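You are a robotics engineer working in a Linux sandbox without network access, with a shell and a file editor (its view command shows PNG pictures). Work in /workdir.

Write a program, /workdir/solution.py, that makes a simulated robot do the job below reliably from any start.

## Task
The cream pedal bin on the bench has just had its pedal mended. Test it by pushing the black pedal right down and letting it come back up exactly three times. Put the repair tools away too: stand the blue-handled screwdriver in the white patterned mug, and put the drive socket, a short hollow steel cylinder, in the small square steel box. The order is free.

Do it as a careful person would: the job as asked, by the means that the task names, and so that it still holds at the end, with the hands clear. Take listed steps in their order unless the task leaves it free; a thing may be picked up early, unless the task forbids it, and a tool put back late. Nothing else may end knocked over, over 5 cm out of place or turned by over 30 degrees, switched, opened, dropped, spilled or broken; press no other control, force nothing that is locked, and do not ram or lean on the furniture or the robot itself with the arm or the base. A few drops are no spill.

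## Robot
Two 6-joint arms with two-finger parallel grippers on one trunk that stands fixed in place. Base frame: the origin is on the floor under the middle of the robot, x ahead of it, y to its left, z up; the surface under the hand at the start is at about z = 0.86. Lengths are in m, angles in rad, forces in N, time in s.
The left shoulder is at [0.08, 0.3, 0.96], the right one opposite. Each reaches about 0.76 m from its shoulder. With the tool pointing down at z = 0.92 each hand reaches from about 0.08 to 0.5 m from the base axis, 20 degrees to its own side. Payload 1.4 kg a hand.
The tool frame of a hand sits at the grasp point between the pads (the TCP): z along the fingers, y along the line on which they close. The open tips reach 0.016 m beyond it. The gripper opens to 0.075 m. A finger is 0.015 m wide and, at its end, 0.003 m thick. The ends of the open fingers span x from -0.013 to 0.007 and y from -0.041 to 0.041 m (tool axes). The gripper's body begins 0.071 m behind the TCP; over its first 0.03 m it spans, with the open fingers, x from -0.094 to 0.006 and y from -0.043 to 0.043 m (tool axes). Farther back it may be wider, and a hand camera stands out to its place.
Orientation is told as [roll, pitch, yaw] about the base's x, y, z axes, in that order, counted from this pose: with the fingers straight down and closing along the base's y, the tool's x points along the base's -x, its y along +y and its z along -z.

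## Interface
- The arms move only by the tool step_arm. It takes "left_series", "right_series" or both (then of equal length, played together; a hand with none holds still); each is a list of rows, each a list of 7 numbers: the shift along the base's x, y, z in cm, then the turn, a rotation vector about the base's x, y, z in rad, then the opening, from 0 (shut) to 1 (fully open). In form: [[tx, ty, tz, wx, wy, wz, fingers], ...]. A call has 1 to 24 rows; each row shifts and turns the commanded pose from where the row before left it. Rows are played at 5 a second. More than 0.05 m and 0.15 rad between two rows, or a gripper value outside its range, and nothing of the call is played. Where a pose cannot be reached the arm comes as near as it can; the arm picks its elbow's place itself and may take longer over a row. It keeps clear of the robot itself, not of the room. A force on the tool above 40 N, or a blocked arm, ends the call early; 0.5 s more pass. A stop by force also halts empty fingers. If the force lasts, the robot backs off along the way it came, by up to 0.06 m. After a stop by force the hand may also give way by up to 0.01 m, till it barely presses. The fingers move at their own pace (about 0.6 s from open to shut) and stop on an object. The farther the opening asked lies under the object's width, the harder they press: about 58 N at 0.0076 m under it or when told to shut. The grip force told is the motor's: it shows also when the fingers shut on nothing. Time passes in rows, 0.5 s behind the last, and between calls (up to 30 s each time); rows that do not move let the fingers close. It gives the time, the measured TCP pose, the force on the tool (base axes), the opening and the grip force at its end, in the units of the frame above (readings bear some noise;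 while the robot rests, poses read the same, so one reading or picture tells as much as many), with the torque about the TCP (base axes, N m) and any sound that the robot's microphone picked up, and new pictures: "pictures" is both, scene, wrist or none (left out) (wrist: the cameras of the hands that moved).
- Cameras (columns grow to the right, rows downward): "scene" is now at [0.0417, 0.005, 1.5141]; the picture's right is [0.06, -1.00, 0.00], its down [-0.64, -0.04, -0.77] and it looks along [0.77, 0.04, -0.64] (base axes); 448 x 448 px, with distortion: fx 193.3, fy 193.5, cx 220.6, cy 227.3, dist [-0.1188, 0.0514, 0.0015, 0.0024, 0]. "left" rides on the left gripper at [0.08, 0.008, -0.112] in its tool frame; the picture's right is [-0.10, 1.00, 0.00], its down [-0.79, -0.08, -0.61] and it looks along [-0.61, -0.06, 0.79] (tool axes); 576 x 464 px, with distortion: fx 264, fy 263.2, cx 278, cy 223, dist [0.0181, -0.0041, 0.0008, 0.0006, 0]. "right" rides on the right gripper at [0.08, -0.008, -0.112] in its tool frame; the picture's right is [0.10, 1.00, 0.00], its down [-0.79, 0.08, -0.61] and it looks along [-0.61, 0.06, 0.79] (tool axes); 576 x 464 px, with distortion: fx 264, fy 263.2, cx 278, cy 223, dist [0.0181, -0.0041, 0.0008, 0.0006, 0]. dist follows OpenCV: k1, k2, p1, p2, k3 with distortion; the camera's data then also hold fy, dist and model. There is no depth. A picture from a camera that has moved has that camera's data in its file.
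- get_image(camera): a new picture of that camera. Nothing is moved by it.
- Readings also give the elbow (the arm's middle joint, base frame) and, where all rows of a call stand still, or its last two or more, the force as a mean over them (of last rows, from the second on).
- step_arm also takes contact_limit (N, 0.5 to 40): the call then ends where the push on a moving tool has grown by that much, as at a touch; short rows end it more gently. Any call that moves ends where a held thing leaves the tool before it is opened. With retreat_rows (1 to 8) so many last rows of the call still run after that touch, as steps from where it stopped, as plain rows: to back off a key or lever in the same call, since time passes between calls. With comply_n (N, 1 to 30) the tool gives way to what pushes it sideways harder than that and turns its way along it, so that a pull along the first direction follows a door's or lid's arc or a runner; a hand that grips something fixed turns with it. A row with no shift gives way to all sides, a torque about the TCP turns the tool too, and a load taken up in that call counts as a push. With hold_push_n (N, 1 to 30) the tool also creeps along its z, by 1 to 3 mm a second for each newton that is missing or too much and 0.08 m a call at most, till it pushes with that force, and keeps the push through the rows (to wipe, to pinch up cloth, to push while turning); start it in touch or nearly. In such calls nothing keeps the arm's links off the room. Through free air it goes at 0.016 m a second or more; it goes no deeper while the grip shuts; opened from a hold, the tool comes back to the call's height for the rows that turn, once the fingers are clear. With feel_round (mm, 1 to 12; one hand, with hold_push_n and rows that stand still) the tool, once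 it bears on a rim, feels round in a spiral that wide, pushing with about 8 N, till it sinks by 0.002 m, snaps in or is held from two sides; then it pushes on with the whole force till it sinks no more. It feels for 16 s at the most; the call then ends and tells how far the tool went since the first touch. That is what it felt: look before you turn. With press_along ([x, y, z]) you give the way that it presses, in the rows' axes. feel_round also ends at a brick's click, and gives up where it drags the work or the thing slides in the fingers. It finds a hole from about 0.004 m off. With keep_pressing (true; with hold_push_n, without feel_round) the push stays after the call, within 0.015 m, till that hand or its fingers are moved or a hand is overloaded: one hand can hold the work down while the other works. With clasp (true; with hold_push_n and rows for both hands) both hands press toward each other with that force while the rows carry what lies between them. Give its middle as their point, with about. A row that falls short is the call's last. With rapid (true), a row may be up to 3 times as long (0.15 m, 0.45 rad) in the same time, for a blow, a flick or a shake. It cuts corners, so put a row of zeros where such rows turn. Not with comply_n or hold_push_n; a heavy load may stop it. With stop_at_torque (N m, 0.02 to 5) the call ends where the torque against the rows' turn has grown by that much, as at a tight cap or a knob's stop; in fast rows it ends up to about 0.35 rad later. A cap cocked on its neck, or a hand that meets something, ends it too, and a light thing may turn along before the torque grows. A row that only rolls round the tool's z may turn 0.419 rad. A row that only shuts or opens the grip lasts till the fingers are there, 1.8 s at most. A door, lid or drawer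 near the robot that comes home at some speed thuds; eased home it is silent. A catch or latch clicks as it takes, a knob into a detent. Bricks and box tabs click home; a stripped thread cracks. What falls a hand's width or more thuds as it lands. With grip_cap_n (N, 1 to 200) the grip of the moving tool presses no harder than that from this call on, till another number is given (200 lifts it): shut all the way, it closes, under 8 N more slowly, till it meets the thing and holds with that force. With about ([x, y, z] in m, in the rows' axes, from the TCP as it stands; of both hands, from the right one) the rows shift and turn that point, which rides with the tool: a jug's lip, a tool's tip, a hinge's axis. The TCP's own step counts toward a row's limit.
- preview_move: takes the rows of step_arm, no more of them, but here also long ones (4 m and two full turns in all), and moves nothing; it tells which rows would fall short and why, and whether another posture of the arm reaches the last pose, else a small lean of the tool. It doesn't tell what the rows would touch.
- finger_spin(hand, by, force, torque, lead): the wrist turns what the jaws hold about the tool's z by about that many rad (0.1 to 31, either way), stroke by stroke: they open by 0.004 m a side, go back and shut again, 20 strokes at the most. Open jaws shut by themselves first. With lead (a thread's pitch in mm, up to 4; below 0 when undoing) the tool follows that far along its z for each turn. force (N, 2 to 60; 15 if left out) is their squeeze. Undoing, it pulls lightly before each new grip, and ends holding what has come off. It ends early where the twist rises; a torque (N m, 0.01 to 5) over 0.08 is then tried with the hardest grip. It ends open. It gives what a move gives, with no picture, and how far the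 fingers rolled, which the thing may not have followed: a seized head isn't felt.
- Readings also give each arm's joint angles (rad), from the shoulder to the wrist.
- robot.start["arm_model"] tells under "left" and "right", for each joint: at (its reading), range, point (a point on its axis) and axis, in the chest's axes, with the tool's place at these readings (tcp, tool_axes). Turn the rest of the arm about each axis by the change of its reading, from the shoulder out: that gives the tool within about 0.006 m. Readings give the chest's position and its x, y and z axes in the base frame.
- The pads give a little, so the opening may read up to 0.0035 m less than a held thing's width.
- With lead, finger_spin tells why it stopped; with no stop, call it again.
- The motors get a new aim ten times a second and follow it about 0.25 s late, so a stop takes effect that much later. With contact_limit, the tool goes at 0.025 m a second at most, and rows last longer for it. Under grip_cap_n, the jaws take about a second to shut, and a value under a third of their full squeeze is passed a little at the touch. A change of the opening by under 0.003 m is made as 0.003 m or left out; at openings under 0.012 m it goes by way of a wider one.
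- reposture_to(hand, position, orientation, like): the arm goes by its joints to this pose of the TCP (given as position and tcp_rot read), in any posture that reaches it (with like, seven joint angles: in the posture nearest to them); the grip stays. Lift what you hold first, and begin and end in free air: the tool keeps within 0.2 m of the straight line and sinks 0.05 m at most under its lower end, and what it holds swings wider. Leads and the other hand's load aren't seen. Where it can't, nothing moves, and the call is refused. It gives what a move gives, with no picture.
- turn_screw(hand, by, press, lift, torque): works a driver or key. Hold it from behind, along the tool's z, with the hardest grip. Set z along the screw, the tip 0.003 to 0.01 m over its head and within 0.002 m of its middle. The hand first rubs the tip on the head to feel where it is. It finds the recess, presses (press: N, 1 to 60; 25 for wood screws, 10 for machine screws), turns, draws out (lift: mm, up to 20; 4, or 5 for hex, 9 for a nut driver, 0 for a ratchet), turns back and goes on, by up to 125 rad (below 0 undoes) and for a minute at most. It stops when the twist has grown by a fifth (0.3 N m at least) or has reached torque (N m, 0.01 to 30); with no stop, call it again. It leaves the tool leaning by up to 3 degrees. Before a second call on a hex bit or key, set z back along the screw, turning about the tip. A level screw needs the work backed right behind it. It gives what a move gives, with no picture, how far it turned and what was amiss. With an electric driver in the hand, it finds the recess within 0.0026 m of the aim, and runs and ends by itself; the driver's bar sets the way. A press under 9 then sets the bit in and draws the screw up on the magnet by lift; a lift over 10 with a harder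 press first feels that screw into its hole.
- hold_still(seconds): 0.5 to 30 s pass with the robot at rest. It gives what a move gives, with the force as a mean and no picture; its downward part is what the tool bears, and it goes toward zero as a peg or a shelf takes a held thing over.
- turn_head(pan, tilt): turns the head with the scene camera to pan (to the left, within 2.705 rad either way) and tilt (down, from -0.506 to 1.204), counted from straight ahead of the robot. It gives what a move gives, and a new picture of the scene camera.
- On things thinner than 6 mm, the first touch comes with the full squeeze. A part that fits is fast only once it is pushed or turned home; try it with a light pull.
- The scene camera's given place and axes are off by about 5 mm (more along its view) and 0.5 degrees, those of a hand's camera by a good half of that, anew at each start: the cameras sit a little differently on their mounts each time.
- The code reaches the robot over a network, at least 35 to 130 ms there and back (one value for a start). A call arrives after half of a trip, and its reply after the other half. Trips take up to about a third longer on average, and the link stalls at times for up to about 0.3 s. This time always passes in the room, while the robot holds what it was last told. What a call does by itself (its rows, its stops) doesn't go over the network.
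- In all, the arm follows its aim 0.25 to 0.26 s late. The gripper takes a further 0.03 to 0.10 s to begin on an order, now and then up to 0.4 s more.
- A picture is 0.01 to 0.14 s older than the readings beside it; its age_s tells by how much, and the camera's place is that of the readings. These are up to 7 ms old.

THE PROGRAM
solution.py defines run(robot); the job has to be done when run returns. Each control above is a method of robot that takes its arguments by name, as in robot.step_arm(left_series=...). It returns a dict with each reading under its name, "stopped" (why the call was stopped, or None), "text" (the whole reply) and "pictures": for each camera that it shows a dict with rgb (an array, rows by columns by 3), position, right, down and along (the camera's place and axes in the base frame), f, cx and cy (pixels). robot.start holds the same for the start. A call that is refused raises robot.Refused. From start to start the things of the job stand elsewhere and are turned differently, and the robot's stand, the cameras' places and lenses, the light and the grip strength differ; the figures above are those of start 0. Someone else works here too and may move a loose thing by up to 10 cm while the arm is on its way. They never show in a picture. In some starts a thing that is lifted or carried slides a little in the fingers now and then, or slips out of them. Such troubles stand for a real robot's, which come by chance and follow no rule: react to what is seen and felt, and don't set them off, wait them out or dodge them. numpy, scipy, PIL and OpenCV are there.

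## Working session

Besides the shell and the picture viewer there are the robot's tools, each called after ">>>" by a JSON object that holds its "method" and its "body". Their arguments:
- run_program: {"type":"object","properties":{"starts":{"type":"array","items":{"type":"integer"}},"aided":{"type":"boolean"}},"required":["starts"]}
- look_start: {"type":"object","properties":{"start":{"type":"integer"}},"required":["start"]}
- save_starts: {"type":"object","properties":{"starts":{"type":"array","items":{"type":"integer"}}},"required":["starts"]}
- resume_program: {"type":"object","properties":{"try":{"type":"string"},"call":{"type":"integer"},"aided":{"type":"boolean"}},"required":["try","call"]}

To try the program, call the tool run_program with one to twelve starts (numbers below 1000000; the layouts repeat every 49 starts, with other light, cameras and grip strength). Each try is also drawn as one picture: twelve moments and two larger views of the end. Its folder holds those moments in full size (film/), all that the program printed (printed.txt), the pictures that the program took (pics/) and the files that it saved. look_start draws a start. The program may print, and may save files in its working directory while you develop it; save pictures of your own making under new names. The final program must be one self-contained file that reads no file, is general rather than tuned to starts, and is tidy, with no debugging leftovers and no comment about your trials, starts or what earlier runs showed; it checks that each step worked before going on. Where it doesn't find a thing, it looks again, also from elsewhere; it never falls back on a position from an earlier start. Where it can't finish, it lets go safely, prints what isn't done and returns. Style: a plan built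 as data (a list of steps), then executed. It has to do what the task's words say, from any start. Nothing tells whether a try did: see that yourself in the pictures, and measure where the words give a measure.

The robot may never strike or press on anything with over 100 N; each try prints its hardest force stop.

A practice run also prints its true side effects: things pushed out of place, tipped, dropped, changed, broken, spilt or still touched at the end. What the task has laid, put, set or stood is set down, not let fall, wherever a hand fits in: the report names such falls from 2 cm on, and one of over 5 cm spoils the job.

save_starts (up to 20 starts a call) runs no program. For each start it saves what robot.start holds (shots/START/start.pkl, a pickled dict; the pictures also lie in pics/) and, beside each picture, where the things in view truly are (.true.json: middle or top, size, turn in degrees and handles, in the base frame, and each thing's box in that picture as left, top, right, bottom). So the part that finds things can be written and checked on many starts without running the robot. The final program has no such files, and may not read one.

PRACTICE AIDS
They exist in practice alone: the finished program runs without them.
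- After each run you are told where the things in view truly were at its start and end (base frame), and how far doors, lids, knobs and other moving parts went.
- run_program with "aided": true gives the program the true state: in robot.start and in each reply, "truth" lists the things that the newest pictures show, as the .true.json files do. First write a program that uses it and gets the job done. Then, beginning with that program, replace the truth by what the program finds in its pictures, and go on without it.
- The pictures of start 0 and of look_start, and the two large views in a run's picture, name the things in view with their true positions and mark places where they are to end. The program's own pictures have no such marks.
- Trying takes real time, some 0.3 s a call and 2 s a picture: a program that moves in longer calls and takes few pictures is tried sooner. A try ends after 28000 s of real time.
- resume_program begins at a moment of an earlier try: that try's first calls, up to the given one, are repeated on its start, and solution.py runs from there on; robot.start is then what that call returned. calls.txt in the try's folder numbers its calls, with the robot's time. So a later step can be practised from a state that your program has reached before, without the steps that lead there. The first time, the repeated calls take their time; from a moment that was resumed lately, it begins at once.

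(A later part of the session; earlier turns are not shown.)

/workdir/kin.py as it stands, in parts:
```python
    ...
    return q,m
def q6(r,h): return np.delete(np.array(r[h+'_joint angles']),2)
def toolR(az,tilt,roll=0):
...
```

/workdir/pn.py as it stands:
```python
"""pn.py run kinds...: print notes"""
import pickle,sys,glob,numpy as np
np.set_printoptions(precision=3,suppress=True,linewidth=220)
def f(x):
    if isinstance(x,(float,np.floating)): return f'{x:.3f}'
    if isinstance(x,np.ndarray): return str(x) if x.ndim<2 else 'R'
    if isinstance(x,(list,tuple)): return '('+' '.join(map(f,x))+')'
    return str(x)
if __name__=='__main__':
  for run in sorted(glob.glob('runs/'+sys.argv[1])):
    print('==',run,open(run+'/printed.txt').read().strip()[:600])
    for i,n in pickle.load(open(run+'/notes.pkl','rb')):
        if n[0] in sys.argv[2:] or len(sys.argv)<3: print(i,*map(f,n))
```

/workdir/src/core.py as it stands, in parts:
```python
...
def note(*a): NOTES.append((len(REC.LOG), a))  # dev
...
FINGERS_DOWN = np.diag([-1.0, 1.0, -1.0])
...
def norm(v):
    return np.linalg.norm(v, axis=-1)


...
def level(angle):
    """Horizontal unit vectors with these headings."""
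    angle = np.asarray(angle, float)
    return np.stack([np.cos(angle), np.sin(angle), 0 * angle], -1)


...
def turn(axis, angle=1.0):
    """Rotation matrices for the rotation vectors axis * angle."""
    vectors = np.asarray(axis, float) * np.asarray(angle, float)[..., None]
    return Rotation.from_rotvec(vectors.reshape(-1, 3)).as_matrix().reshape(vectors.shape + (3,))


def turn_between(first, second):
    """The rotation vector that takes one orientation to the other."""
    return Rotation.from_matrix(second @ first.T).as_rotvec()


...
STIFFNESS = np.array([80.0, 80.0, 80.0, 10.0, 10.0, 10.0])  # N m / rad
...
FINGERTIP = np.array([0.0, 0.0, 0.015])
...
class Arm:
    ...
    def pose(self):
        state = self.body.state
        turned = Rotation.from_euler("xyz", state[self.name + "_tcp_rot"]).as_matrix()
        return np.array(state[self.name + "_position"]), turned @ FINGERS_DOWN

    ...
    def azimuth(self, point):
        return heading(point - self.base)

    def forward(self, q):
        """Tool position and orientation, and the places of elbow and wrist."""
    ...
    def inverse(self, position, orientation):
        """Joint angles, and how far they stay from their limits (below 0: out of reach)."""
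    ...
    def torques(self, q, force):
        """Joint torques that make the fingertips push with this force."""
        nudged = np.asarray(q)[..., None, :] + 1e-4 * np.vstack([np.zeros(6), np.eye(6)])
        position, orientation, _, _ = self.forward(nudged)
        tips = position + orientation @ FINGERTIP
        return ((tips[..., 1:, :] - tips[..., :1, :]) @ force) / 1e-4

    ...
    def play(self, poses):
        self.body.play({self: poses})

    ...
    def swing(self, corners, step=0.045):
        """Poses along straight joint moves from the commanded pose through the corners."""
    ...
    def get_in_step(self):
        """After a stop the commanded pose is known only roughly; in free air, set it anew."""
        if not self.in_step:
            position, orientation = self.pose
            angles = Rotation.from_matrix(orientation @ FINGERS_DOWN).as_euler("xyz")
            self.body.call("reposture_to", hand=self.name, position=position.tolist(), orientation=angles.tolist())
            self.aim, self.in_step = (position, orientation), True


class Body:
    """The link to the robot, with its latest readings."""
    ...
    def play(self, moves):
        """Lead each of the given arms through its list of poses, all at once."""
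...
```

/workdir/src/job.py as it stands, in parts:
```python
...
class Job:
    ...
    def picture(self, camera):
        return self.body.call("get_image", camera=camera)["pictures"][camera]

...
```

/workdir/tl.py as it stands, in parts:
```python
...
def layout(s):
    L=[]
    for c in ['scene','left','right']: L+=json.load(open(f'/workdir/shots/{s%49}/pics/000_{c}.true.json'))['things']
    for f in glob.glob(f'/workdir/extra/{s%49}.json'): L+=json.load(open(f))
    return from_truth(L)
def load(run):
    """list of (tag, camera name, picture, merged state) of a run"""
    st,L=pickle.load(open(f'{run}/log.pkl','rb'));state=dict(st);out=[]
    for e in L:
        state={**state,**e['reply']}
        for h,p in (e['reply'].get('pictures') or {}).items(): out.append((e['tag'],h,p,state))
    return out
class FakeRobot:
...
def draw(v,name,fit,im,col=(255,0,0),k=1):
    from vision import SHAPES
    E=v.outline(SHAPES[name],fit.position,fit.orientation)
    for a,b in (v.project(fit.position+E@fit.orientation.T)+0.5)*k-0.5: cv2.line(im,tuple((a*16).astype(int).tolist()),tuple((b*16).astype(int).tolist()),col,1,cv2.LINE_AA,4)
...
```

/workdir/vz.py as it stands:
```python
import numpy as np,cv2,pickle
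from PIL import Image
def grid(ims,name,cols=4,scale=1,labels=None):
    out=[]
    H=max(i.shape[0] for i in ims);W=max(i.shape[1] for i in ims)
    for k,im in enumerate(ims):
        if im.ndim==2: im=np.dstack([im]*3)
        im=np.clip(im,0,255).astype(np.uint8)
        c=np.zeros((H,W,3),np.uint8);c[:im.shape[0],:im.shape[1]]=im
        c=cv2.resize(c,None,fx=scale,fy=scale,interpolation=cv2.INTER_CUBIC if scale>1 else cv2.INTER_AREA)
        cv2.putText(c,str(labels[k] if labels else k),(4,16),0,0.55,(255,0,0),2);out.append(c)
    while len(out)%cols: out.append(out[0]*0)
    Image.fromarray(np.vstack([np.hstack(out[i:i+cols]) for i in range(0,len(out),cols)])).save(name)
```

```bash
cd /workdir; python pn.py '018*' lags push lower lid released spot
```

```text
== runs/018_start19 first press of the pedal: stopped in row 1 (right hand): the arm was blocked (hand on something outside); the commanded pose is now the measured one
Not done: first press of the pedal
7 spot pedal (0.466 [ 0.758 -0.037  0.914] R)
9 spot pedal (0.417 [ 0.752 -0.037  0.915] R)
11 lower 0.010 0.002 0.008
12 lower 0.006 0.003 0.005
13 lower 0.006 0.006 0.005
15 lags 0.350 8.610 [-0.004  0.071  0.043  0.148  0.039 -0.026] [0. 0. 0. 0. 0. 0.]
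16 push 8.000 [ 0.001 -0.004 -0.005] 
16 lags 0.350 8.610 [-0.004  0.071  0.043  0.148  0.039 -0.026] [ 0.004 -0.001  0.009 -0.015 -0.009  0.002]
== runs/018_start30 All done.
7 spot pedal (0.452 [0.556 0.054 0.897] R)
9 spot pedal (0.386 [0.556 0.056 0.899] R)
11 lower 0.011 0.001 0.007
12 lower 0.006 0.006 0.007
13 lower 0.006 0.006 0.006
15 lags 0.150 28.417 [ 0.     0.052  0.031  0.048 -0.035  0.01 ] [0. 0. 0. 0. 0. 0.]
16 push 8.000 [-0.001 -0.001 -0.001] 
16 lags 0.150 28.451 [ 0.     0.069  0.041  0.064 -0.046  0.014] [-0.002 -0.003  0.009 -0.012  0.002  0.001]
17 push 10.500 [-0.002 -0.002 -0.002] 
17 lags 0.150 28.476 [ 0.     0.085  0.051  0.079 -0.057  0.017] [-0.004 -0.004  0.009 -0.012  0.004  0.001]
18 push 13.000 [-0.002 -0.002 -0.003] 
18 lags 0.150 28.489 [ 0.001  0.101  0.06   0.094 -0.068  0.02 ] [-0.004 -0.002  0.007 -0.011  0.004  0.001]
19 push 15.500 [-0.002 -0.001 -0.005] 
19 lags 0.150 28.546 [ 0.001  0.118  0.07   0.109 -0.079  0.023] [-0.001 -0.004  0.012 -0.019  0.006  0.002]
20 push 18.000 [-0.003 -0.001 -0.01 ] 
20 lags 0.150 28.684 [ 0.001  0.117  0.07   0.109 -0.079  0.023] [-0.002 -0.006  0.016 -0.025  0.004  0.   ]
21 push 18.000 [-0.003 -0.    -0.02 ] 
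21 lags 0.150 28.931 [ 0.001  0.117  0.069  0.109 -0.079  0.023] [-0.001 -0.009  0.023 -0.033  0.005  0.002]
22 push 18.000 [-0.002 -0.001 -0.032] click
22 lags 0.200 29.245 [ 0.001  0.116  0.065  0.088 -0.08   0.02 ] [-0.002 -0.011  0.028 -0.036  0.005  0.001]
23 push 18.000 [-0.002 -0.002 -0.032] click
24 lid -1.034
27 released clickthud
28 lid 0.631
== runs/018_start32 first press of the pedal: stopped in row 1 (left hand): the arm was blocked (hand on something outside); the commanded pose is now the measured one
Not done: first press of the pedal
7 spot pedal (0.226 [0.601 0.007 0.901] R)
9 spot pedal (0.235 [0.601 0.008 0.902] R)
11 lower 0.010 -0.000 0.006
12 lower 0.006 0.006 0.006
13 lower 0.006 0.005 0.005
15 lags 0.150 24.862 [ 0.002  0.059  0.036  0.088 -0.043  0.011] [0. 0. 0. 0. 0. 0.]
16 push 8.000 [-0.003 -0.003 -0.002] 
16 lags 0.150 24.906 [ 0.002  0.078  0.047  0.115 -0.057  0.014] [-0.003  0.     0.006 -0.015  0.012 -0.002]
17 push 10.500 [-0.001 -0.006 -0.003] 
17 lags 0.350 24.929 [ 0.007  0.095  0.052  0.09  -0.086  0.021] [-0.004 -0.003  0.006  0.003  0.014 -0.004]
18 push 13.000 [ 0.005 -0.015 -0.004] 
18 lags 0.400 24.931 [-0.001  0.112  0.059  0.091 -0.086  0.021] [-0.004 -0.011  0.003  0.052  0.04  -0.008]
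== runs/018_start46 find the things: not found: mug
find the things: not found: mug
Not done: find the things
10 spot pedal (0.412 [0.557 0.064 0.911] R)
13 spot pedal (0.477 [0.555 0.065 0.916] R)
15 spot pedal (0.365 [0.553 0.07  0.914] R)
17 lower 0.012 -0.002 0.004
18 lower 0.006 0.006 0.003
19 lower 0.006 0.006 0.003
21 lags 0.150 28.661 [ 0.     0.052  0.031  0.045 -0.035  0.01 ] [0. 0. 0. 0. 0. 0.]
22 push 8.000 [-0.002 -0.002 -0.003] 
22 lags 0.150 28.750 [ 0.     0.068  0.04   0.059 -0.046  0.013] [-0.004 -0.006  0.014 -0.015  0.005 -0.003]
23 push 10.500 [-0.002 -0.001 -0.005] 
23 lags 0.150 28.791 [ 0.001  0.084  0.05   0.073 -0.057  0.016] [-0.001  0.002 -0.002 -0.004  0.005 -0.002]
24 push 13.000 [-0.002 -0.001 -0.006] 
24 lags 0.150 28.821 [ 0.001  0.1    0.06   0.087 -0.068  0.019] [-0.003  0.004 -0.006  0.002  0.004 -0.002]
25 push 15.500 [-0.003 -0.003 -0.009] 
25 lags 0.150 28.882 [ 0.001  0.116  0.069  0.101 -0.08   0.022] [-0.007  0.003 -0.004 -0.003  0.003 -0.003]
26 push 18.000 [-0.003 -0.001 -0.015] 
26 lags 0.150 29.051 [ 0.001  0.115  0.069  0.101 -0.08   0.022] [-0.003 -0.003  0.011 -0.02   0.006 -0.003]
27 push 18.000 [-0.004 -0.001 -0.025] click
27 lags 0.150 29.309 [ 0.001  0.115  0.068  0.101 -0.08   0.022] [-0.004 -0.003  0.012 -0.024  0.005 -0.003]
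28 push 18.000 [-0.003 -0.001 -0.036] click
28 lags 0.150 29.605 [ 0.001  0.115  0.068  0.101 -0.08   0.022] [-0.003 -0.01   0.025 -0.033  0.005 -0.001]
29 push 18.000 [-0.002 -0.002 -0.036] click
30 lid -1.119
33 released clickthud
34 lid 0.669
```

```bash
cd /workdir; cat > /tmp/j.py <<'E'
import sys;sys.path.insert(0,'/workdir')
from tl import *
np.set_printoptions(precision=3,suppress=True,linewidth=200)
def replay(run,first):
    st,L=pickle.load(open(run+'/log.pkl','rb'));b=Body(FakeRobot(st))
    for i,e in enumerate(L):
        r=e['reply'];b.state.update(r)
        for a in b.arms:
            rows=e['args'].get(a.name+'_series')
            if rows:
                p,R=a.aim
                for w in rows: p=p+np.array(w[:3])/100;R=turn(np.array(w[3:6]))@R
                a.aim=(p,R)
                if i>=first:
                    qc=a.inverse(p,R)[0];qm=np.delete(r[a.name+'_joint angles'],2);pp,RR=a.pose
                    print(i,a.name[0],len(rows),'cmd',qc,'lag',qc-qm,'tip',pp+RR@FINGERTIP,'F',r[a.name+'_force'],'STOP' if r['stopped'] else '')
                if r['stopped']: a.aim=a.pose
            if e['control']=='reposture_to' and e['args']['hand']==a.name:
                a.aim=(np.array(e['args']['position']),Rotation.from_euler('xyz',e['args']['orientation']).as_matrix()@FINGERS_DOWN)
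if __name__=='__main__': replay(sys.argv[1],int(sys.argv[2]))
E
python /tmp/j.py runs/018_start19 10 | head -8; python /tmp/j.py runs/018_start32 10 | head -10;python /tmp/j.py runs/018_start30 10 | head -14
python - <<'E'
import sys;sys.path.insert(0,'/workdir')
from tl import *
from vz import grid as G
ims=[]
for s in (19,32,30,46):
    P=[p for t,h,p,st in load(f'runs/018_start{s}') if h!='scene']
    ims+=[p['rgb'] for p in P[-3:]] if s in(19,32) else [p['rgb'] for p in P[-3:]]
G(ims,'a',3,0.7)
E
ls viz | head -3
```

```text
10 r 3 cmd [0.293 1.208 0.682 0.182 1.508 1.566] lag [ 0.003  0.016  0.003 -0.005  0.007  0.009] tip [ 0.752 -0.034  0.923] F [1.9, 0.2, 2.0] 
11 r 2 cmd [0.293 1.213 0.697 0.163 1.508 1.566] lag [0.003 0.017 0.004 0.001 0.007 0.009] tip [ 0.753 -0.034  0.92 ] F [5.0, 0.7, 2.7] 
12 r 2 cmd [0.293 1.219 0.71  0.144 1.508 1.566] lag [0.003 0.022 0.003 0.017 0.007 0.007] tip [ 0.755 -0.033  0.92 ] F [11.5, 3.0, 2.2] 
13 r 1 cmd [0.293 1.211 0.69  0.172 1.508 1.566] lag [ 0.003  0.015 -0.019  0.041  0.007  0.006] tip [ 0.755 -0.034  0.921] F [-3.9, -1.4, -0.6] 
15 r 5 cmd [0.286 1.266 0.75  0.281 1.539 1.533] lag [-0.     0.063  0.041  0.15   0.029 -0.024] tip [ 0.756 -0.038  0.915] F [-7.4, -1.9, 6.9] 
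16 r 1 cmd [0.286 1.271 0.762 0.264 1.539 1.533] lag [-0.002  0.077  0.046  0.159  0.036 -0.031] tip [ 0.757 -0.035  0.924] F [-5.6, -1.0, 0.4] STOP
17 r 4 cmd [0.282 0.912 1.02  0.082 1.497 1.561] lag [-0.002 -0.02   0.002 -0.03  -0.006  0.001] tip [ 0.72  -0.048  0.964] F [12.9, 3.8, -0.1] 
19 r 20 cmd [-1.06   0.05   1.65   1.1    1.571 -0.   ] lag [ 0.005 -0.009  0.008  0.006  0.005  0.003] tip [ 0.221 -0.59   0.996] F [2.0, -3.7, 2.0] 
10 l 3 cmd [ 0.595  0.933  0.904  0.58   1.918 -0.033] lag [-0.004  0.01   0.01  -0.005 -0.005 -0.003] tip [0.604 0.007 0.908] F [2.0, -2.4, 2.4] 
11 l 2 cmd [ 0.595  0.934  0.926  0.557  1.918 -0.033] lag [-0.004  0.011  0.022 -0.002 -0.005 -0.003] tip [0.607 0.005 0.908] F [5.7, -3.9, 4.1] 
12 l 2 cmd [ 0.595  0.936  0.946  0.535  1.918 -0.033] lag [-0.004  0.014  0.019  0.032 -0.005 -0.   ] tip [0.612 0.001 0.908] F [4.7, -3.9, 3.5] 
13 l 1 cmd [ 0.595  0.933  0.915  0.569  1.918 -0.033] lag [-0.004  0.013 -0.005  0.047 -0.005 -0.   ] tip [0.61  0.003 0.908] F [-6.3, 3.5, -0.2] 
15 l 3 cmd [ 0.599  0.98   0.956  0.609  1.879 -0.022] lag [-0.001  0.057  0.038  0.08  -0.032  0.008] tip [0.608 0.    0.906] F [0.2, -0.3, 7.9] 
16 l 2 cmd [ 0.6    0.999  0.976  0.627  1.865 -0.019] lag [-0.002  0.074  0.049  0.121 -0.044  0.011] tip [ 0.61  -0.003  0.905] F [-7.0, 5.0, 8.1] 
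17 l 1 cmd [ 0.604  1.016  0.984  0.597  1.836 -0.012] lag [ 0.002  0.084  0.052  0.143 -0.045  0.012] tip [ 0.615 -0.012  0.905] F [3.2, -3.3, 9.7] 
18 l 1 cmd [ 0.597  1.034  0.992  0.599  1.836 -0.012] lag [-0.003  0.1    0.062  0.191 -0.059  0.014] tip [ 0.624 -0.015  0.912] F [1.4, -0.5, 0.5] STOP
19 l 4 cmd [ 0.624  0.774  0.966  0.538  1.913 -0.009] lag [ 0.003 -0.011 -0.004 -0.017  0.018  0.003] tip [ 0.59  -0.008  0.962] F [8.2, -7.0, 2.3] 
21 l 22 cmd [-1.061  0.05   1.65   1.1    1.571 -0.   ] lag [ 0.007 -0.002 -0.003  0.009 -0.002  0.005] tip [0.218 0.589 0.995] F [-0.4, -0.2, -1.8] 
10 l 4 cmd [ 0.531  0.79   1.07   0.842  1.595 -1.149] lag [-0.005  0.015  0.007 -0.01  -0.011 -0.008] tip [0.558 0.059 0.906] F [1.8, -2.5, 5.1] 
11 l 2 cmd [ 0.531  0.792  1.091  0.819  1.595 -1.149] lag [-0.005  0.021  0.021 -0.026 -0.012 -0.008] tip [0.558 0.059 0.906] F [3.9, -3.5, 7.9] 
12 l 2 cmd [ 0.531  0.795  1.11   0.797  1.595 -1.149] lag [-0.007  0.027  0.03  -0.037 -0.016 -0.008] tip [0.558 0.058 0.905] F [3.6, -2.8, 9.3] 
13 l 1 cmd [ 0.531  0.791  1.079  0.833  1.595 -1.149] lag [-0.007  0.023 -0.    -0.005 -0.016 -0.008] tip [0.558 0.058 0.906] F [-7.3, 3.4, 1.6] 
15 l 2 cmd [ 0.538  0.82   1.11   0.886  1.576 -1.131] lag [-0.001  0.049  0.037  0.041 -0.031  0.01 ] tip [0.556 0.058 0.904] F [-0.6, -0.4, 8.5] 
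16 l 1 cmd [ 0.538  0.836  1.124  0.896  1.565 -1.128] lag [-0.005  0.065  0.045  0.056 -0.042  0.013] tip [0.556 0.056 0.903] F [-1.8, 0.7, 10.0] 
17 l 1 cmd [ 0.538  0.853  1.138  0.907  1.554 -1.124] lag [-0.003  0.083  0.056  0.069 -0.053  0.017] tip [0.555 0.056 0.903] F [1.9, -1.0, 14.1] 
18 l 1 cmd [ 0.538  0.869  1.149  0.92   1.543 -1.121] lag [-0.001  0.098  0.063  0.086 -0.063  0.02 ] tip [0.556 0.058 0.901] F [-7.0, 3.8, 13.3] 
19 l 1 cmd [ 0.538  0.886  1.167  0.927  1.532 -1.118] lag [-0.001  0.111  0.067  0.105 -0.074  0.023] tip [0.555 0.058 0.895] F [-2.5, 0.1, 15.2] 
20 l 1 cmd [ 0.538  0.887  1.185  0.907  1.532 -1.118] lag [-0.001  0.103  0.064  0.109 -0.074  0.023] tip [0.555 0.058 0.886] F [-1.4, 0.1, 14.9] 
21 l 1 cmd [ 0.538  0.891  1.215  0.872  1.532 -1.118] lag [-0.001  0.097  0.065  0.113 -0.072  0.025] tip [0.555 0.058 0.874] F [0.5, 0.2, 15.7] 
22 l 1 cmd [ 0.538  0.897  1.246  0.808  1.531 -1.121] lag [-0.001  0.112  0.075  0.075 -0.075  0.022] tip [0.556 0.057 0.874] F [0.0, 0.3, 18.5] 
25 l 17 cmd [ 0.538  0.767  1.064  0.853  1.611 -1.141] lag [-0.    -0.001 -0.002 -0.009  0.004 -0.   ] tip [0.555 0.06  0.907] F [0.8, 0.3, -2.2] 
26 l 3 cmd [ 0.538  0.769  0.912  1.022  1.598 -1.143] lag [-0.001 -0.001 -0.022  0.013 -0.006 -0.003] tip [0.55  0.06  0.938] F [1.5, -0.4, -0.6] 
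a.png
crop_box.png
crop_mug.pngTraceback (most recent call last):
    format = EXTENSION[ext]
             ~~~~~~~~~^^^^^
KeyError: ''

The above exception was the direct cause of the following exception:

Traceback (most recent call last):
  File "<stdin>", line 8, in <module>
  File "/workdir/vz.py", line 13, in grid
    Image.fromarray(np.vstack([np.hstack(out[i:i+cols]) for i in range(0,len(out),cols)])).save(name)
    ~~~~~~~~~~~~~~~~~~~~~~~~~~~~~~~~~~~~~~~~~~~~~~~~~~~~~~~~~~~~~~~~~~~~~~~~~~~~~~~~~~~~~~~~~~~^^^^^^
ValueError: unknown file extension: 
```

```bash
cd /workdir; python - <<'E'
import sys;sys.path.insert(0,'/workdir')
from tl import *
from vz import grid as G
ims=[]
for s in (19,32,30):
    P=[p for t,h,p,st in load(f'runs/018_start{s}') if h!='scene']
    ims+=[p['rgb'] for p in P[:3]]
G(ims,'viz/a.png',3,0.7)
out=[]
for s in range(49):
    p=layout(s)['pedal'].position
    out.append((round(float(np.hypot(p[0]-0.06,abs(p[1])-0.3)),3),s))
print(sorted(out))
E
```

```text
[(0.397, 44), (0.425, 26), (0.469, 27), (0.494, 33), (0.53, 34), (0.532, 46), (0.533, 22), (0.55, 48), (0.558, 30), (0.564, 14), (0.566, 12), (0.569, 23), (0.577, 6), (0.577, 47), (0.582, 5), (0.587, 3), (0.587, 13), (0.588, 4), (0.597, 42), (0.598, 9), (0.603, 17), (0.603, 21), (0.605, 31), (0.606, 8), (0.606, 38), (0.611, 0), (0.611, 11), (0.612, 20), (0.613, 45), (0.616, 32), (0.617, 10), (0.623, 24), (0.627, 28), (0.629, 15), (0.632, 1), (0.633, 16), (0.644, 2), (0.646, 37), (0.653, 25), (0.655, 40), (0.657, 18), (0.657, 36), (0.657, 39), (0.658, 7), (0.666, 35), (0.682, 29), (0.719, 41), (0.719, 43), (0.738, 19)]
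```

View /workdir/viz/a.png

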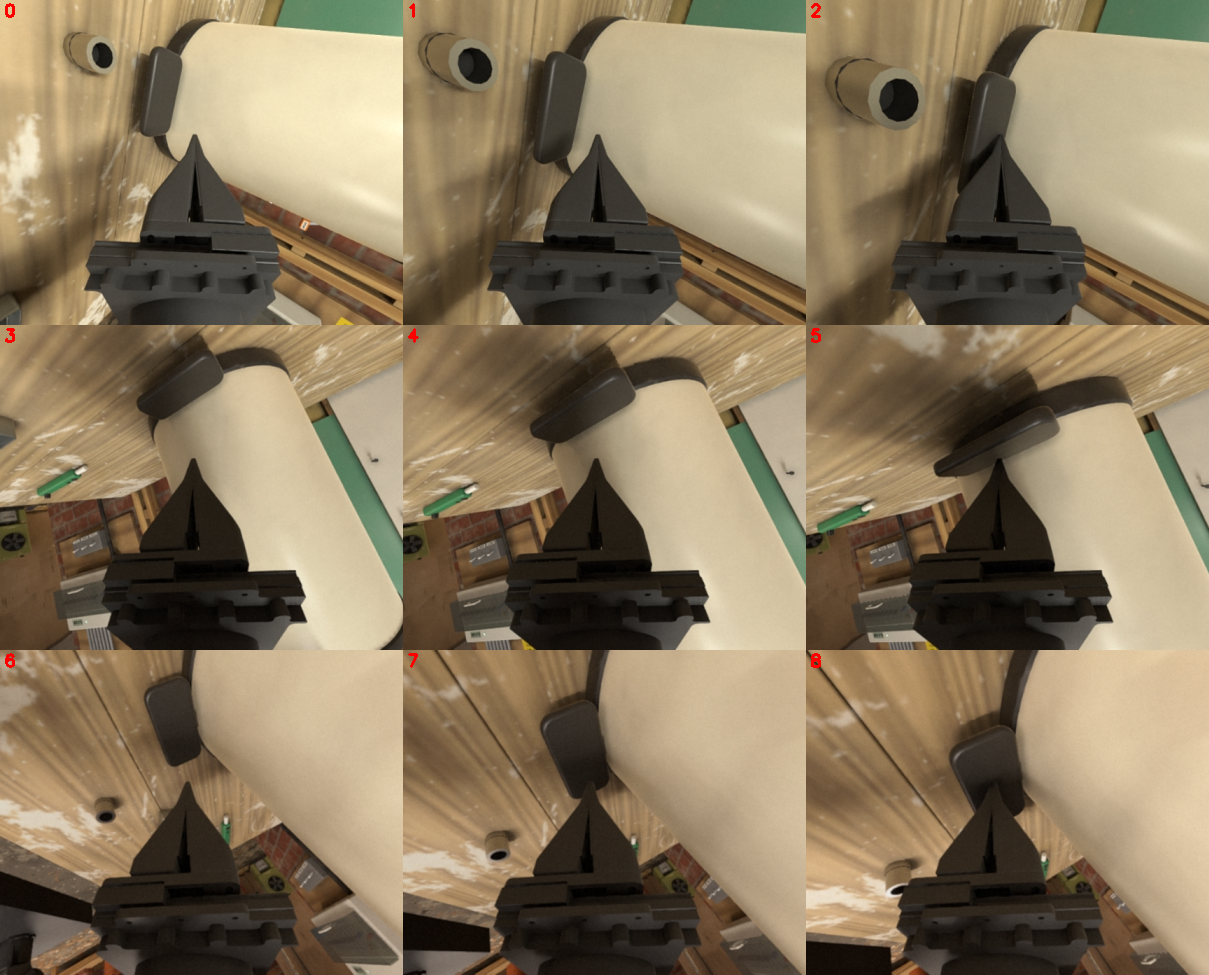

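```bash
cd /workdir; cat > src/extra.py <<'E'

PLAN=[s for s in PLAN if s.words in ("clear the view","find the things","first press of the pedal")]
def push(self,arm):
    start,R0=arm.pose;out=level(arm.azimuth(start));tip=lambda:arm.pose[0]+arm.pose[1]@FINGERTIP
    t0=tip();note("pose",arm.inverse(start,R0)[0])
    for sign in (1,-1):
        t1=tip()
        for s in (0,0,0.15,0.3,0.45,0.6,0.75,0.9):
            q=arm.inverse(*arm.pose)[0]
            lags=arm.torques(q,6*(sign*s*out-Z))/STIFFNESS
            if np.abs(lags).max()>0.17:break
            arm.play(arm.swing([q+lags],0.02))
            d=tip()-t0
            note("mu",sign*s,np.array([d@out,d@np.cross(Z,out),d[2]])*1000,lags[1:5],(q+lags-arm.inverse(*arm.pose)[0])[1:5])
            if s==0:t1=tip()
            if abs((tip()-t1)@out)>0.008:break
        self.picture(arm.name)
    return 0
Job.push_pedal_down=push
E
python build.py dev
```

```text
1201 lines
```

>>> {"method": "run_program", "body": {"starts": [32,30,19,41]}}

```text
start 32: the program ran to its end; ended at 36 s after 34 calls; force stops 0; side effects: none; picture: runs/019_start32/film.png
truly, at the start (base frame, m): pedal middle [0.6, 0.004, 0.899], turned to -0.0 degrees (shut 0.0, open 6.0); 70 mm blue screwdriver middle [0.433, 0.204, 0.873], turned -94.0 degrees; 19 mm drive socket middle [0.412, 0.006, 0.875], turned 36.0 degrees; steel back box top [0.488, -0.201, 0.863], turned -8.0 degrees; steel back box middle [0.488, -0.201, 0.872], turned -8.0 degrees; patterned mug middle [0.535, 0.294, 0.913], turned 96.0 degrees; voltage pen middle [0.661, -0.334, 0.87], turned 85.0 degrees; stud finder middle [0.51, 0.57, 0.874], turned -80.0 degrees
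truly, at the end (base frame, m): pedal middle [0.6, 0.004, 0.899], turned to -0.0 degrees (shut 0.0, open 6.0); 70 mm blue screwdriver middle [0.433, 0.204, 0.873], turned -94.0 degrees; 19 mm drive socket middle [0.412, 0.006, 0.875], turned 36.0 degrees; steel back box top [0.488, -0.201, 0.863], turned -8.0 degrees; pedal bin middle [0.75, 0.004, 1.032], turned -90.0 degrees; steel back box middle [0.488, -0.201, 0.872], turned -8.0 degrees; patterned mug middle [0.535, 0.294, 0.913], turned 96.0 degrees; pedal bin lid middle [0.749, 0.004, 1.223], turned to -0.0 degrees (shut 0.0, open 94.0); voltage pen middle [0.661, -0.334, 0.87], turned 85.0 degrees; voltage pen switch middle [0.656, -0.387, 0.884], turned to -0.0 degrees (shut 0.0, open 40.0)
truly, parts that move: pedal turns from 0 (shut) to 6 (open) degrees: -0 at the start, -0 to -0 on the way, -0 at the end; pedal bin lid turns from 0 (shut) to 94 (open) degrees: -0 at the start, -0 to -0 on the way, -0 at the end; voltage pen switch turns from 0 (shut) to 40 (open) degrees: -0 at the start, -0 to -0 on the way, -0 at the end
All done.

start 30: the program ran to its end; ended at 38 s after 37 calls; force stops 0; side effects: none; picture: runs/019_start30/film.png
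truly, at the start (base frame, m): pedal middle [0.559, 0.05, 0.899], turned to -0.0 degrees (shut 0.0, open 6.0); 70 mm blue screwdriver middle [0.448, 0.214, 0.873], turned -142.0 degrees; 19 mm drive socket middle [0.424, -0.037, 0.875], turned 86.0 degrees; steel back box top [0.512, -0.151, 0.863], turned -24.0 degrees; steel back box middle [0.512, -0.151, 0.872], turned -24.0 degrees; voltage pen middle [0.62, -0.288, 0.87], turned 85.0 degrees; patterned mug middle [0.697, 0.277, 0.913], turned 18.0 degrees; pedal bin middle [0.709, 0.05, 1.032], turned -90.0 degrees
truly, at the end (base frame, m): pedal middle [0.559, 0.05, 0.899], turned to -0.0 degrees (shut 0.0, open 6.0); 70 mm blue screwdriver middle [0.448, 0.214, 0.873], turned -142.0 degrees; 19 mm drive socket middle [0.424, -0.037, 0.875], turned 86.0 degrees; steel back box top [0.512, -0.151, 0.863], turned -24.0 degrees; pedal bin middle [0.709, 0.05, 1.032], turned -90.0 degrees; steel back box middle [0.512, -0.151, 0.872], turned -24.0 degrees; patterned mug middle [0.697, 0.277, 0.913], turned 18.0 degrees; pedal bin lid middle [0.708, 0.05, 1.223], turned to -0.0 degrees (shut 0.0, open 94.0); voltage pen middle [0.62, -0.288, 0.87], turned 85.0 degrees
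truly, parts that move: pedal turns from 0 (shut) to 6 (open) degrees: -0 at the start, -0 to -0 on the way, -0 at the end; pedal bin lid turns from 0 (shut) to 94 (open) degrees: -0 at the start, -0 to -0 on the way, -0 at the end
All done.

start 19: the program ran to its end; ended at 38 s after 36 calls; force stops 0; side effects: none; picture: runs/019_start19/film.png
truly, at the start (base frame, m): pedal middle [0.75, -0.037, 0.899], turned to -0.0 degrees (shut 0.0, open 6.0); 70 mm blue screwdriver middle [0.578, 0.166, 0.873], turned 114.0 degrees; site mug top [0.647, 0.327, 0.866], turned 102.0 degrees; 19 mm drive socket middle [0.68, -0.014, 0.875], turned 146.0 degrees; steel back box top [0.582, -0.279, 0.863], turned 85.0 degrees; steel back box middle [0.582, -0.279, 0.872], turned 85.0 degrees; patterned mug middle [0.643, 0.345, 0.913], turned 102.0 degrees; stud finder middle [0.66, 0.62, 0.874], turned -80.0 degrees; voltage pen middle [0.811, -0.375, 0.87], turned 85.0 degrees; voltage pen switch middle [0.806, -0.428, 0.884], turned to -0.0 degrees (shut 0.0, open 40.0)
truly, at the end (base frame, m): pedal middle [0.75, -0.037, 0.899], turned to -0.0 degrees (shut 0.0, open 6.0); 70 mm blue screwdriver middle [0.578, 0.166, 0.873], turned 114.0 degrees; site mug top [0.647, 0.327, 0.866], turned 102.0 degrees; 19 mm drive socket middle [0.68, -0.014, 0.875], turned 146.0 degrees; steel back box top [0.582, -0.279, 0.863], turned 85.0 degrees; pedal bin middle [0.9, -0.037, 1.032], turned -90.0 degrees; steel back box middle [0.582, -0.279, 0.872], turned 85.0 degrees; pedal bin lid middle [0.899, -0.037, 1.223], turned to -0.0 degrees (shut 0.0, open 94.0); voltage pen middle [0.811, -0.375, 0.87], turned 85.0 degrees; patterned mug middle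 [0.643, 0.345, 0.913], turned 102.0 degrees
truly, parts that move: pedal turns from 0 (shut) to 6 (open) degrees: -0 at the start, -0 to -0 on the way, -0 at the end; voltage pen switch turns from 0 (shut) to 40 (open) degrees: -0 at the start, -0 to -0 on the way, -0 at the end; pedal bin lid turns from 0 (shut) to 94 (open) degrees: -0 at the start, -0 to -0 on the way, -0 at the end
All done.

start 41: the program ran to its end; ended at 21 s after 9 calls; force stops 0; side effects: none; picture: runs/019_start41/film.png
truly, at the start (base frame, m): pedal middle [0.734, -0.05, 0.899], turned to -0.0 degrees (shut 0.0, open 6.0); 70 mm blue screwdriver middle [0.524, 0.096, 0.873], turned 113.0 degrees; site mug top [0.732, 0.352, 0.866], turned 163.0 degrees; 19 mm drive socket middle [0.494, -0.146, 0.875], turned 103.0 degrees; steel back box middle [0.676, -0.378, 0.872], turned -155.0 degrees; stud finder middle [0.51, 0.57, 0.874], turned -80.0 degrees; patterned mug middle [0.714, 0.357, 0.913], turned 163.0 degrees; voltage pen middle [0.795, -0.388, 0.87], turned 85.0 degrees; voltage pen switch middle [0.79, -0.441, 0.884], turned to -0.0 degrees (shut 0.0, open 40.0)
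truly, at the end (base frame, m): pedal middle [0.734, -0.05, 0.899], turned to -0.0 degrees (shut 0.0, open 6.0); 70 mm blue screwdriver middle [0.524, 0.096, 0.873], turned 113.0 degrees; site mug top [0.732, 0.352, 0.866], turned 163.0 degrees; 19 mm drive socket middle [0.494, -0.146, 0.875], turned 103.0 degrees; steel back box top [0.676, -0.378, 0.863], turned -155.0 degrees; stud finder middle [0.51, 0.57, 0.874], turned -80.0 degrees; extractor nozzle middle [0.451, 0.877, 0.889], turned 1.0 degrees
truly, parts that move: pedal turns from 0 (shut) to 6 (open) degrees: -0 at the start, -0 to -0 on the way, -0 at the end; voltage pen switch turns from 0 (shut) to 40 (open) degrees: -0 at the start, -0 to -0 on the way, -0 at the end; pedal bin lid turns from 0 (shut) to 94 (open) degrees: -0 at the start, -0 to -0 on the way, -0 at the end
first press of the pedal: the hand's camera does not see the pedal
Not done: first press of the pedal
```

```bash
cd /workdir; python pn.py '019*' mu pose
```

```text
== runs/019_start19 All done.
16 pose [0.29  1.192 0.712 0.134 1.505 1.562]
17 mu 0 [-0.634 -0.326 -3.76 ] [0.054 0.036 0.135 0.015] [0.047 0.046 0.12  0.015]
18 mu 0 [-0.879  0.218 -4.587] [0.054 0.036 0.134 0.015] [0.053 0.036 0.133 0.017]
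19 mu 0.150 [-0.678  1.081 -4.041] [0.054 0.034 0.123 0.019] [0.049 0.049 0.109 0.016]
20 mu 0.300 [-0.521  1.454 -4.114] [0.053 0.032 0.112 0.022] [0.054 0.029 0.117 0.021]
21 mu 0.450 [-0.642  0.939 -4.681] [0.053 0.031 0.102 0.025] [0.049 0.04  0.091 0.025]
22 mu 0.600 [ 0.377  0.66  -3.888] [0.052 0.029 0.091 0.028] [0.05  0.03  0.099 0.028]
23 mu 0.750 [ 0.448  0.84  -3.888] [0.052 0.028 0.081 0.031] [0.051 0.029 0.081 0.031]
24 mu 0.900 [ 0.663  1.09  -3.861] [0.051 0.026 0.071 0.035] [0.051 0.026 0.074 0.035]
26 mu 0 [ 1.128  1.47  -4.448] [0.054 0.036 0.134 0.015] [0.05  0.04  0.135 0.016]
27 mu 0 [ 1.208  1.118 -4.448] [0.054 0.036 0.134 0.015] [0.053 0.038 0.133 0.016]
28 mu -0.150 [ 0.277  0.499 -4.641] [0.055 0.037 0.145 0.012] [0.055 0.043 0.131 0.013]
29 mu -0.300 [-0.025  0.525 -4.715] [0.055 0.039 0.155 0.009] [0.059 0.03  0.162 0.01 ]
30 mu -0.450 [-0.658  1.406 -5.328] [0.056 0.04  0.165 0.006] [0.06  0.031 0.169 0.004]
== runs/019_start30 All done.
15 pose [ 0.535  0.771  1.07   0.842  1.602 -1.142]
16 mu 0 [-0.786 -1.073 -1.229] [ 0.04   0.026  0.058 -0.025] [ 0.039  0.025  0.056 -0.021]
17 mu 0 [-0.837 -1.654 -1.229] [ 0.04   0.026  0.057 -0.024] [ 0.04   0.026  0.057 -0.025]
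18 mu 0.150 [-0.356 -2.656 -1.229] [ 0.039  0.023  0.036 -0.025] [ 0.037  0.028  0.034 -0.025]
19 mu 0.300 [-0.135 -2.889 -1.229] [ 0.039  0.021  0.015 -0.025] [ 0.038  0.022  0.014 -0.025]
20 mu 0.450 [ 0.105 -2.899 -1.12 ] [ 0.038  0.018 -0.007 -0.025] [ 0.038  0.017 -0.005 -0.025]
21 mu 0.600 [ 0.316 -2.906 -1.127] [ 0.037  0.015 -0.027 -0.026] [ 0.035  0.019 -0.03  -0.025]
22 mu 0.750 [ 2.966 -3.658 -0.772] [ 0.037  0.012 -0.049 -0.026] [ 0.034  0.016 -0.041 -0.02 ]
23 mu 0.900 [14.239 -6.957  0.538] [ 0.036  0.01  -0.068 -0.026] [ 0.032  0.007 -0.016 -0.01 ]
25 mu 0 [14.907 -7.898 -0.856] [ 0.041  0.027  0.065 -0.022] [ 0.038  0.026  0.069 -0.019]
26 mu 0 [14.938 -7.325 -1.367] [ 0.041  0.027  0.065 -0.021] [ 0.039  0.029  0.063 -0.02 ]
27 mu -0.150 [14.522 -7.416 -1.474] [ 0.042  0.03   0.086 -0.021] [ 0.043  0.028  0.085 -0.02 ]
28 mu -0.300 [14.215 -7.979 -1.392] [ 0.042  0.032  0.106 -0.02 ] [ 0.041  0.036  0.101 -0.022]
29 mu -0.450 [12.928 -8.095 -2.259] [ 0.043  0.035  0.127 -0.02 ] [ 0.038  0.044  0.113 -0.02 ]
30 mu -0.600 [12.2   -8.702 -2.434] [ 0.043  0.038  0.147 -0.02 ] [ 0.034  0.058  0.125 -0.021]
31 mu -0.750 [10.806 -8.795 -2.183] [ 0.044  0.04   0.167 -0.02 ] [ 0.043  0.046  0.155 -0.018]
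== runs/019_start32 All done.
16 pose [ 0.598  0.922  0.916  0.532  1.924 -0.032]
17 mu 0 [-0.582 -1.727 -1.241] [ 0.045  0.029  0.083 -0.028] [ 0.045  0.027  0.082 -0.025]
18 mu 0 [ 0.967 -2.572 -1.774] [ 0.045  0.029  0.083 -0.027] [ 0.045  0.023  0.097 -0.025]
19 mu 0.150 [ 1.458 -3.247 -1.664] [ 0.045  0.027  0.065 -0.03 ] [ 0.043  0.029  0.066 -0.029]
20 mu 0.300 [ 3.449 -4.479 -1.185] [ 0.044  0.025  0.047 -0.032] [ 0.045  0.02   0.061 -0.026]
21 mu 0.450 [ 9.315 -7.765 -1.15 ] [ 0.044  0.022  0.031 -0.034] [ 0.041  0.014  0.068 -0.023]
23 mu 0 [ 9.219 -7.59  -1.05 ] [ 0.046  0.03   0.089 -0.025] [ 0.047  0.029  0.089 -0.025]
24 mu 0 [ 9.18  -7.726 -1.35 ] [ 0.046  0.03   0.089 -0.025] [ 0.046  0.029  0.09  -0.025]
25 mu -0.150 [ 8.922 -7.247 -1.853] [ 0.046  0.032  0.107 -0.022] [ 0.046  0.031  0.107 -0.025]
26 mu -0.300 [ 7.477 -5.053 -1.687] [ 0.047  0.035  0.124 -0.02 ] [ 0.049  0.034  0.118 -0.025]
27 mu -0.450 [ 4.647 -3.045 -1.539] [ 0.047  0.037  0.142 -0.018] [ 0.051  0.035  0.131 -0.031]
28 mu -0.600 [-3.199 -0.081 -1.566] [ 0.048  0.039  0.158 -0.017] [ 0.048  0.057  0.103 -0.028]
== runs/019_start41 first press of the pedal: the hand's camera does not see the pedal
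Not done: first press of the pedal
```

```bash
cd /workdir; cat > /tmp/bl.py <<'E'
import sys;sys.path.insert(0,'/workdir')
from tl import *
np.set_printoptions(precision=3,suppress=True,linewidth=200)
OK=[];BAD=[]
for run in sorted(glob.glob('runs/*')):
    try: st,L=pickle.load(open(run+'/log.pkl','rb'));b=Body(FakeRobot(st))
    except Exception as ex: continue
    for i,e in enumerate(L):
        try: r=e['reply'];prev=dict(b.state);b.state.update(r)
        except Exception: break
        for a in b.arms:
            rows=e['args'].get(a.name+'_series')
            if rows:
                p,R=a.aim;stop=r['stopped'];k=len(rows)
                import re
                if stop and re.search(r'row (\d+)',stop): k=int(re.search(r'row (\d+)',stop).group(1))
                for w in rows[:k]: p=p+np.array(w[:3])/100;R=turn(np.array(w[3:6]))@R
                a.aim=(p,R);qc=a.inverse(p,R)[0]
                qm=np.delete((prev if stop else r)[a.name+'_joint angles'],2);pm,Rm=a.forward(qm)[:2]
                rec=(run[5:],i,k,len(rows),qc-qm,round(norm(p-pm),3),round(norm(turn_between(Rm,R)),3),round(p[2],3),[x for x in e['args'] if 'series' not in x])
                if stop:
                    if 'blocked' in stop: BAD.append(rec)
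                    a.aim=a.pose
                elif norm(p-pm)>0.095 and norm(p-pm)<0.3: OK.append(rec)
            if e['control']=='reposture_to' and e['args']['hand']==a.name:
                a.aim=(np.array(e['args']['position']),Rotation.from_euler('xyz',e['args']['orientation']).as_matrix()@FINGERS_DOWN)
print('BAD');[print(*x) for x in BAD]
print('OK',len(OK))
for key in (lambda x:x[4][3],lambda x:x[5],lambda x:x[6]):
    [print(*x) for x in sorted(OK,key=key)[-6:]];print()
E
python /tmp/bl.py
```

```text
BAD
017_start32 76 1 1 [-0.001  0.113  0.072  0.163 -0.1    0.036] 0.126 0.352 0.803 []
017_start32 93 1 1 [-0.002  0.11   0.077  0.159 -0.1    0.037] 0.126 0.351 0.804 []
017_start32 111 1 1 [ 0.002  0.112  0.077  0.153 -0.097  0.037] 0.126 0.347 0.803 []
018_start19 16 1 1 [-0.     0.068  0.053  0.133  0.029 -0.024] 0.104 0.255 0.823 []
018_start32 18 1 1 [-0.005  0.102  0.06   0.145 -0.045  0.012] 0.112 0.307 0.816 []
OK 11
018_start32 17 1 1 [ 0.002  0.084  0.052  0.143 -0.045  0.012] 0.099 0.28 0.828 []
017_start32 110 2 2 [ 0.001  0.094  0.062  0.146 -0.076  0.032] 0.107 0.303 0.819 []
017_start32 92 2 2 [-0.004  0.092  0.064  0.149 -0.078  0.031] 0.108 0.307 0.819 []
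018_start19 15 5 5 [-0.     0.063  0.041  0.15   0.029 -0.024] 0.099 0.256 0.828 []
017_start32 75 2 2 [-0.002  0.094  0.058  0.155 -0.078  0.031] 0.108 0.308 0.819 []
019_start19 29 1 1 [-0.     0.058  0.034  0.169  0.007 -0.026] 0.095 0.261 0.834 []

018_start30 19 1 1 [-0.001  0.111  0.067  0.105 -0.074  0.023] 0.1 0.293 0.825 []
018_start46 28 1 1 [-0.003  0.115  0.065  0.097 -0.075  0.02 ] 0.1 0.288 0.811 []
018_start30 22 1 1 [-0.001  0.112  0.075  0.075 -0.075  0.022] 0.102 0.274 0.801 []
017_start32 110 2 2 [ 0.001  0.094  0.062  0.146 -0.076  0.032] 0.107 0.303 0.819 []
017_start32 75 2 2 [-0.002  0.094  0.058  0.155 -0.078  0.031] 0.108 0.308 0.819 []
017_start32 92 2 2 [-0.004  0.092  0.064  0.149 -0.078  0.031] 0.108 0.307 0.819 []

018_start30 20 1 1 [-0.001  0.103  0.064  0.109 -0.074  0.023] 0.097 0.287 0.82 []
018_start46 28 1 1 [-0.003  0.115  0.065  0.097 -0.075  0.02 ] 0.1 0.288 0.811 []
018_start30 19 1 1 [-0.001  0.111  0.067  0.105 -0.074  0.023] 0.1 0.293 0.825 []
017_start32 110 2 2 [ 0.001  0.094  0.062  0.146 -0.076  0.032] 0.107 0.303 0.819 []
017_start32 92 2 2 [-0.004  0.092  0.064  0.149 -0.078  0.031] 0.108 0.307 0.819 []
017_start32 75 2 2 [-0.002  0.094  0.058  0.155 -0.078  0.031] 0.108 0.308 0.819 []
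```

```bash
cd /workdir; ls runs | tr '\n' ' '; ls runs/010* | head -20; cat rec.py | head -40; for d in runs/00[5-9]* runs/01[0-5]*; do echo $d $(grep -c blocked $d/calls.txt) $(wc -l < $d/calls.txt); done | tr '\n' ';'
```

```text
004_start44 005_start0 006_start0 007_start0 008_start0 009_start0 010_start0 010_start34 011_start0 012_start132 012_start22 012_start30 012_start34 012_start46 012_start71 012_start83 012_start95 013_start30 014_start30 015_start19 015_start26 015_start27 015_start32 016_start19 016_start26 016_start27 016_start32 017_start32 018_start19 018_start30 018_start32 018_start46 019_start19 019_start30 019_start32 019_start41 runs/010_start0:
calls.txt
film
film.png
log.pkl
pics
printed.txt
solution.py

runs/010_start34:
calls.txt
film
film.png
pics
printed.txt
solution.py
"""dev only: records every call and reply"""
import pickle,numpy as np
class Rec:
    def __init__(s,robot):
        s._r=robot;s.start=robot.start;s.Refused=robot.Refused;s.LOG=[];s.tag=None
    def __getattr__(s,n):
        f=getattr(s._r,n)
        def g(**k):
            r=f(**k);s.LOG.append(dict(control=n,args=k,reply=r,tag=s.tag));return r
        return g
    def save(s): pickle.dump((s.start,s.LOG),open('log.pkl','wb'))
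runs/005_start0;runs/006_start0 0 35;runs/007_start0 0 43;runs/008_start0 0 16;runs/009_start0 0 26;runs/010_start0 0 28;runs/010_start34 0 7;runs/011_start0 0 59;runs/012_start132 0 12;runs/012_start22 0 15;runs/012_start30 0 11;runs/012_start34 0 12;runs/012_start46 0 13;runs/012_start71 0 14;runs/012_start83 0 12;runs/012_start95 0 14;runs/013_start30 0 65;runs/014_start30 0 58;runs/015_start19 0 2;runs/015_start26 0 2;runs/015_start27 0 2;runs/015_start32 0 2;grep: runs/005_start0/calls.txt: No such file or directory
bash: runs/005_start0/calls.txt: No such file or directory
```

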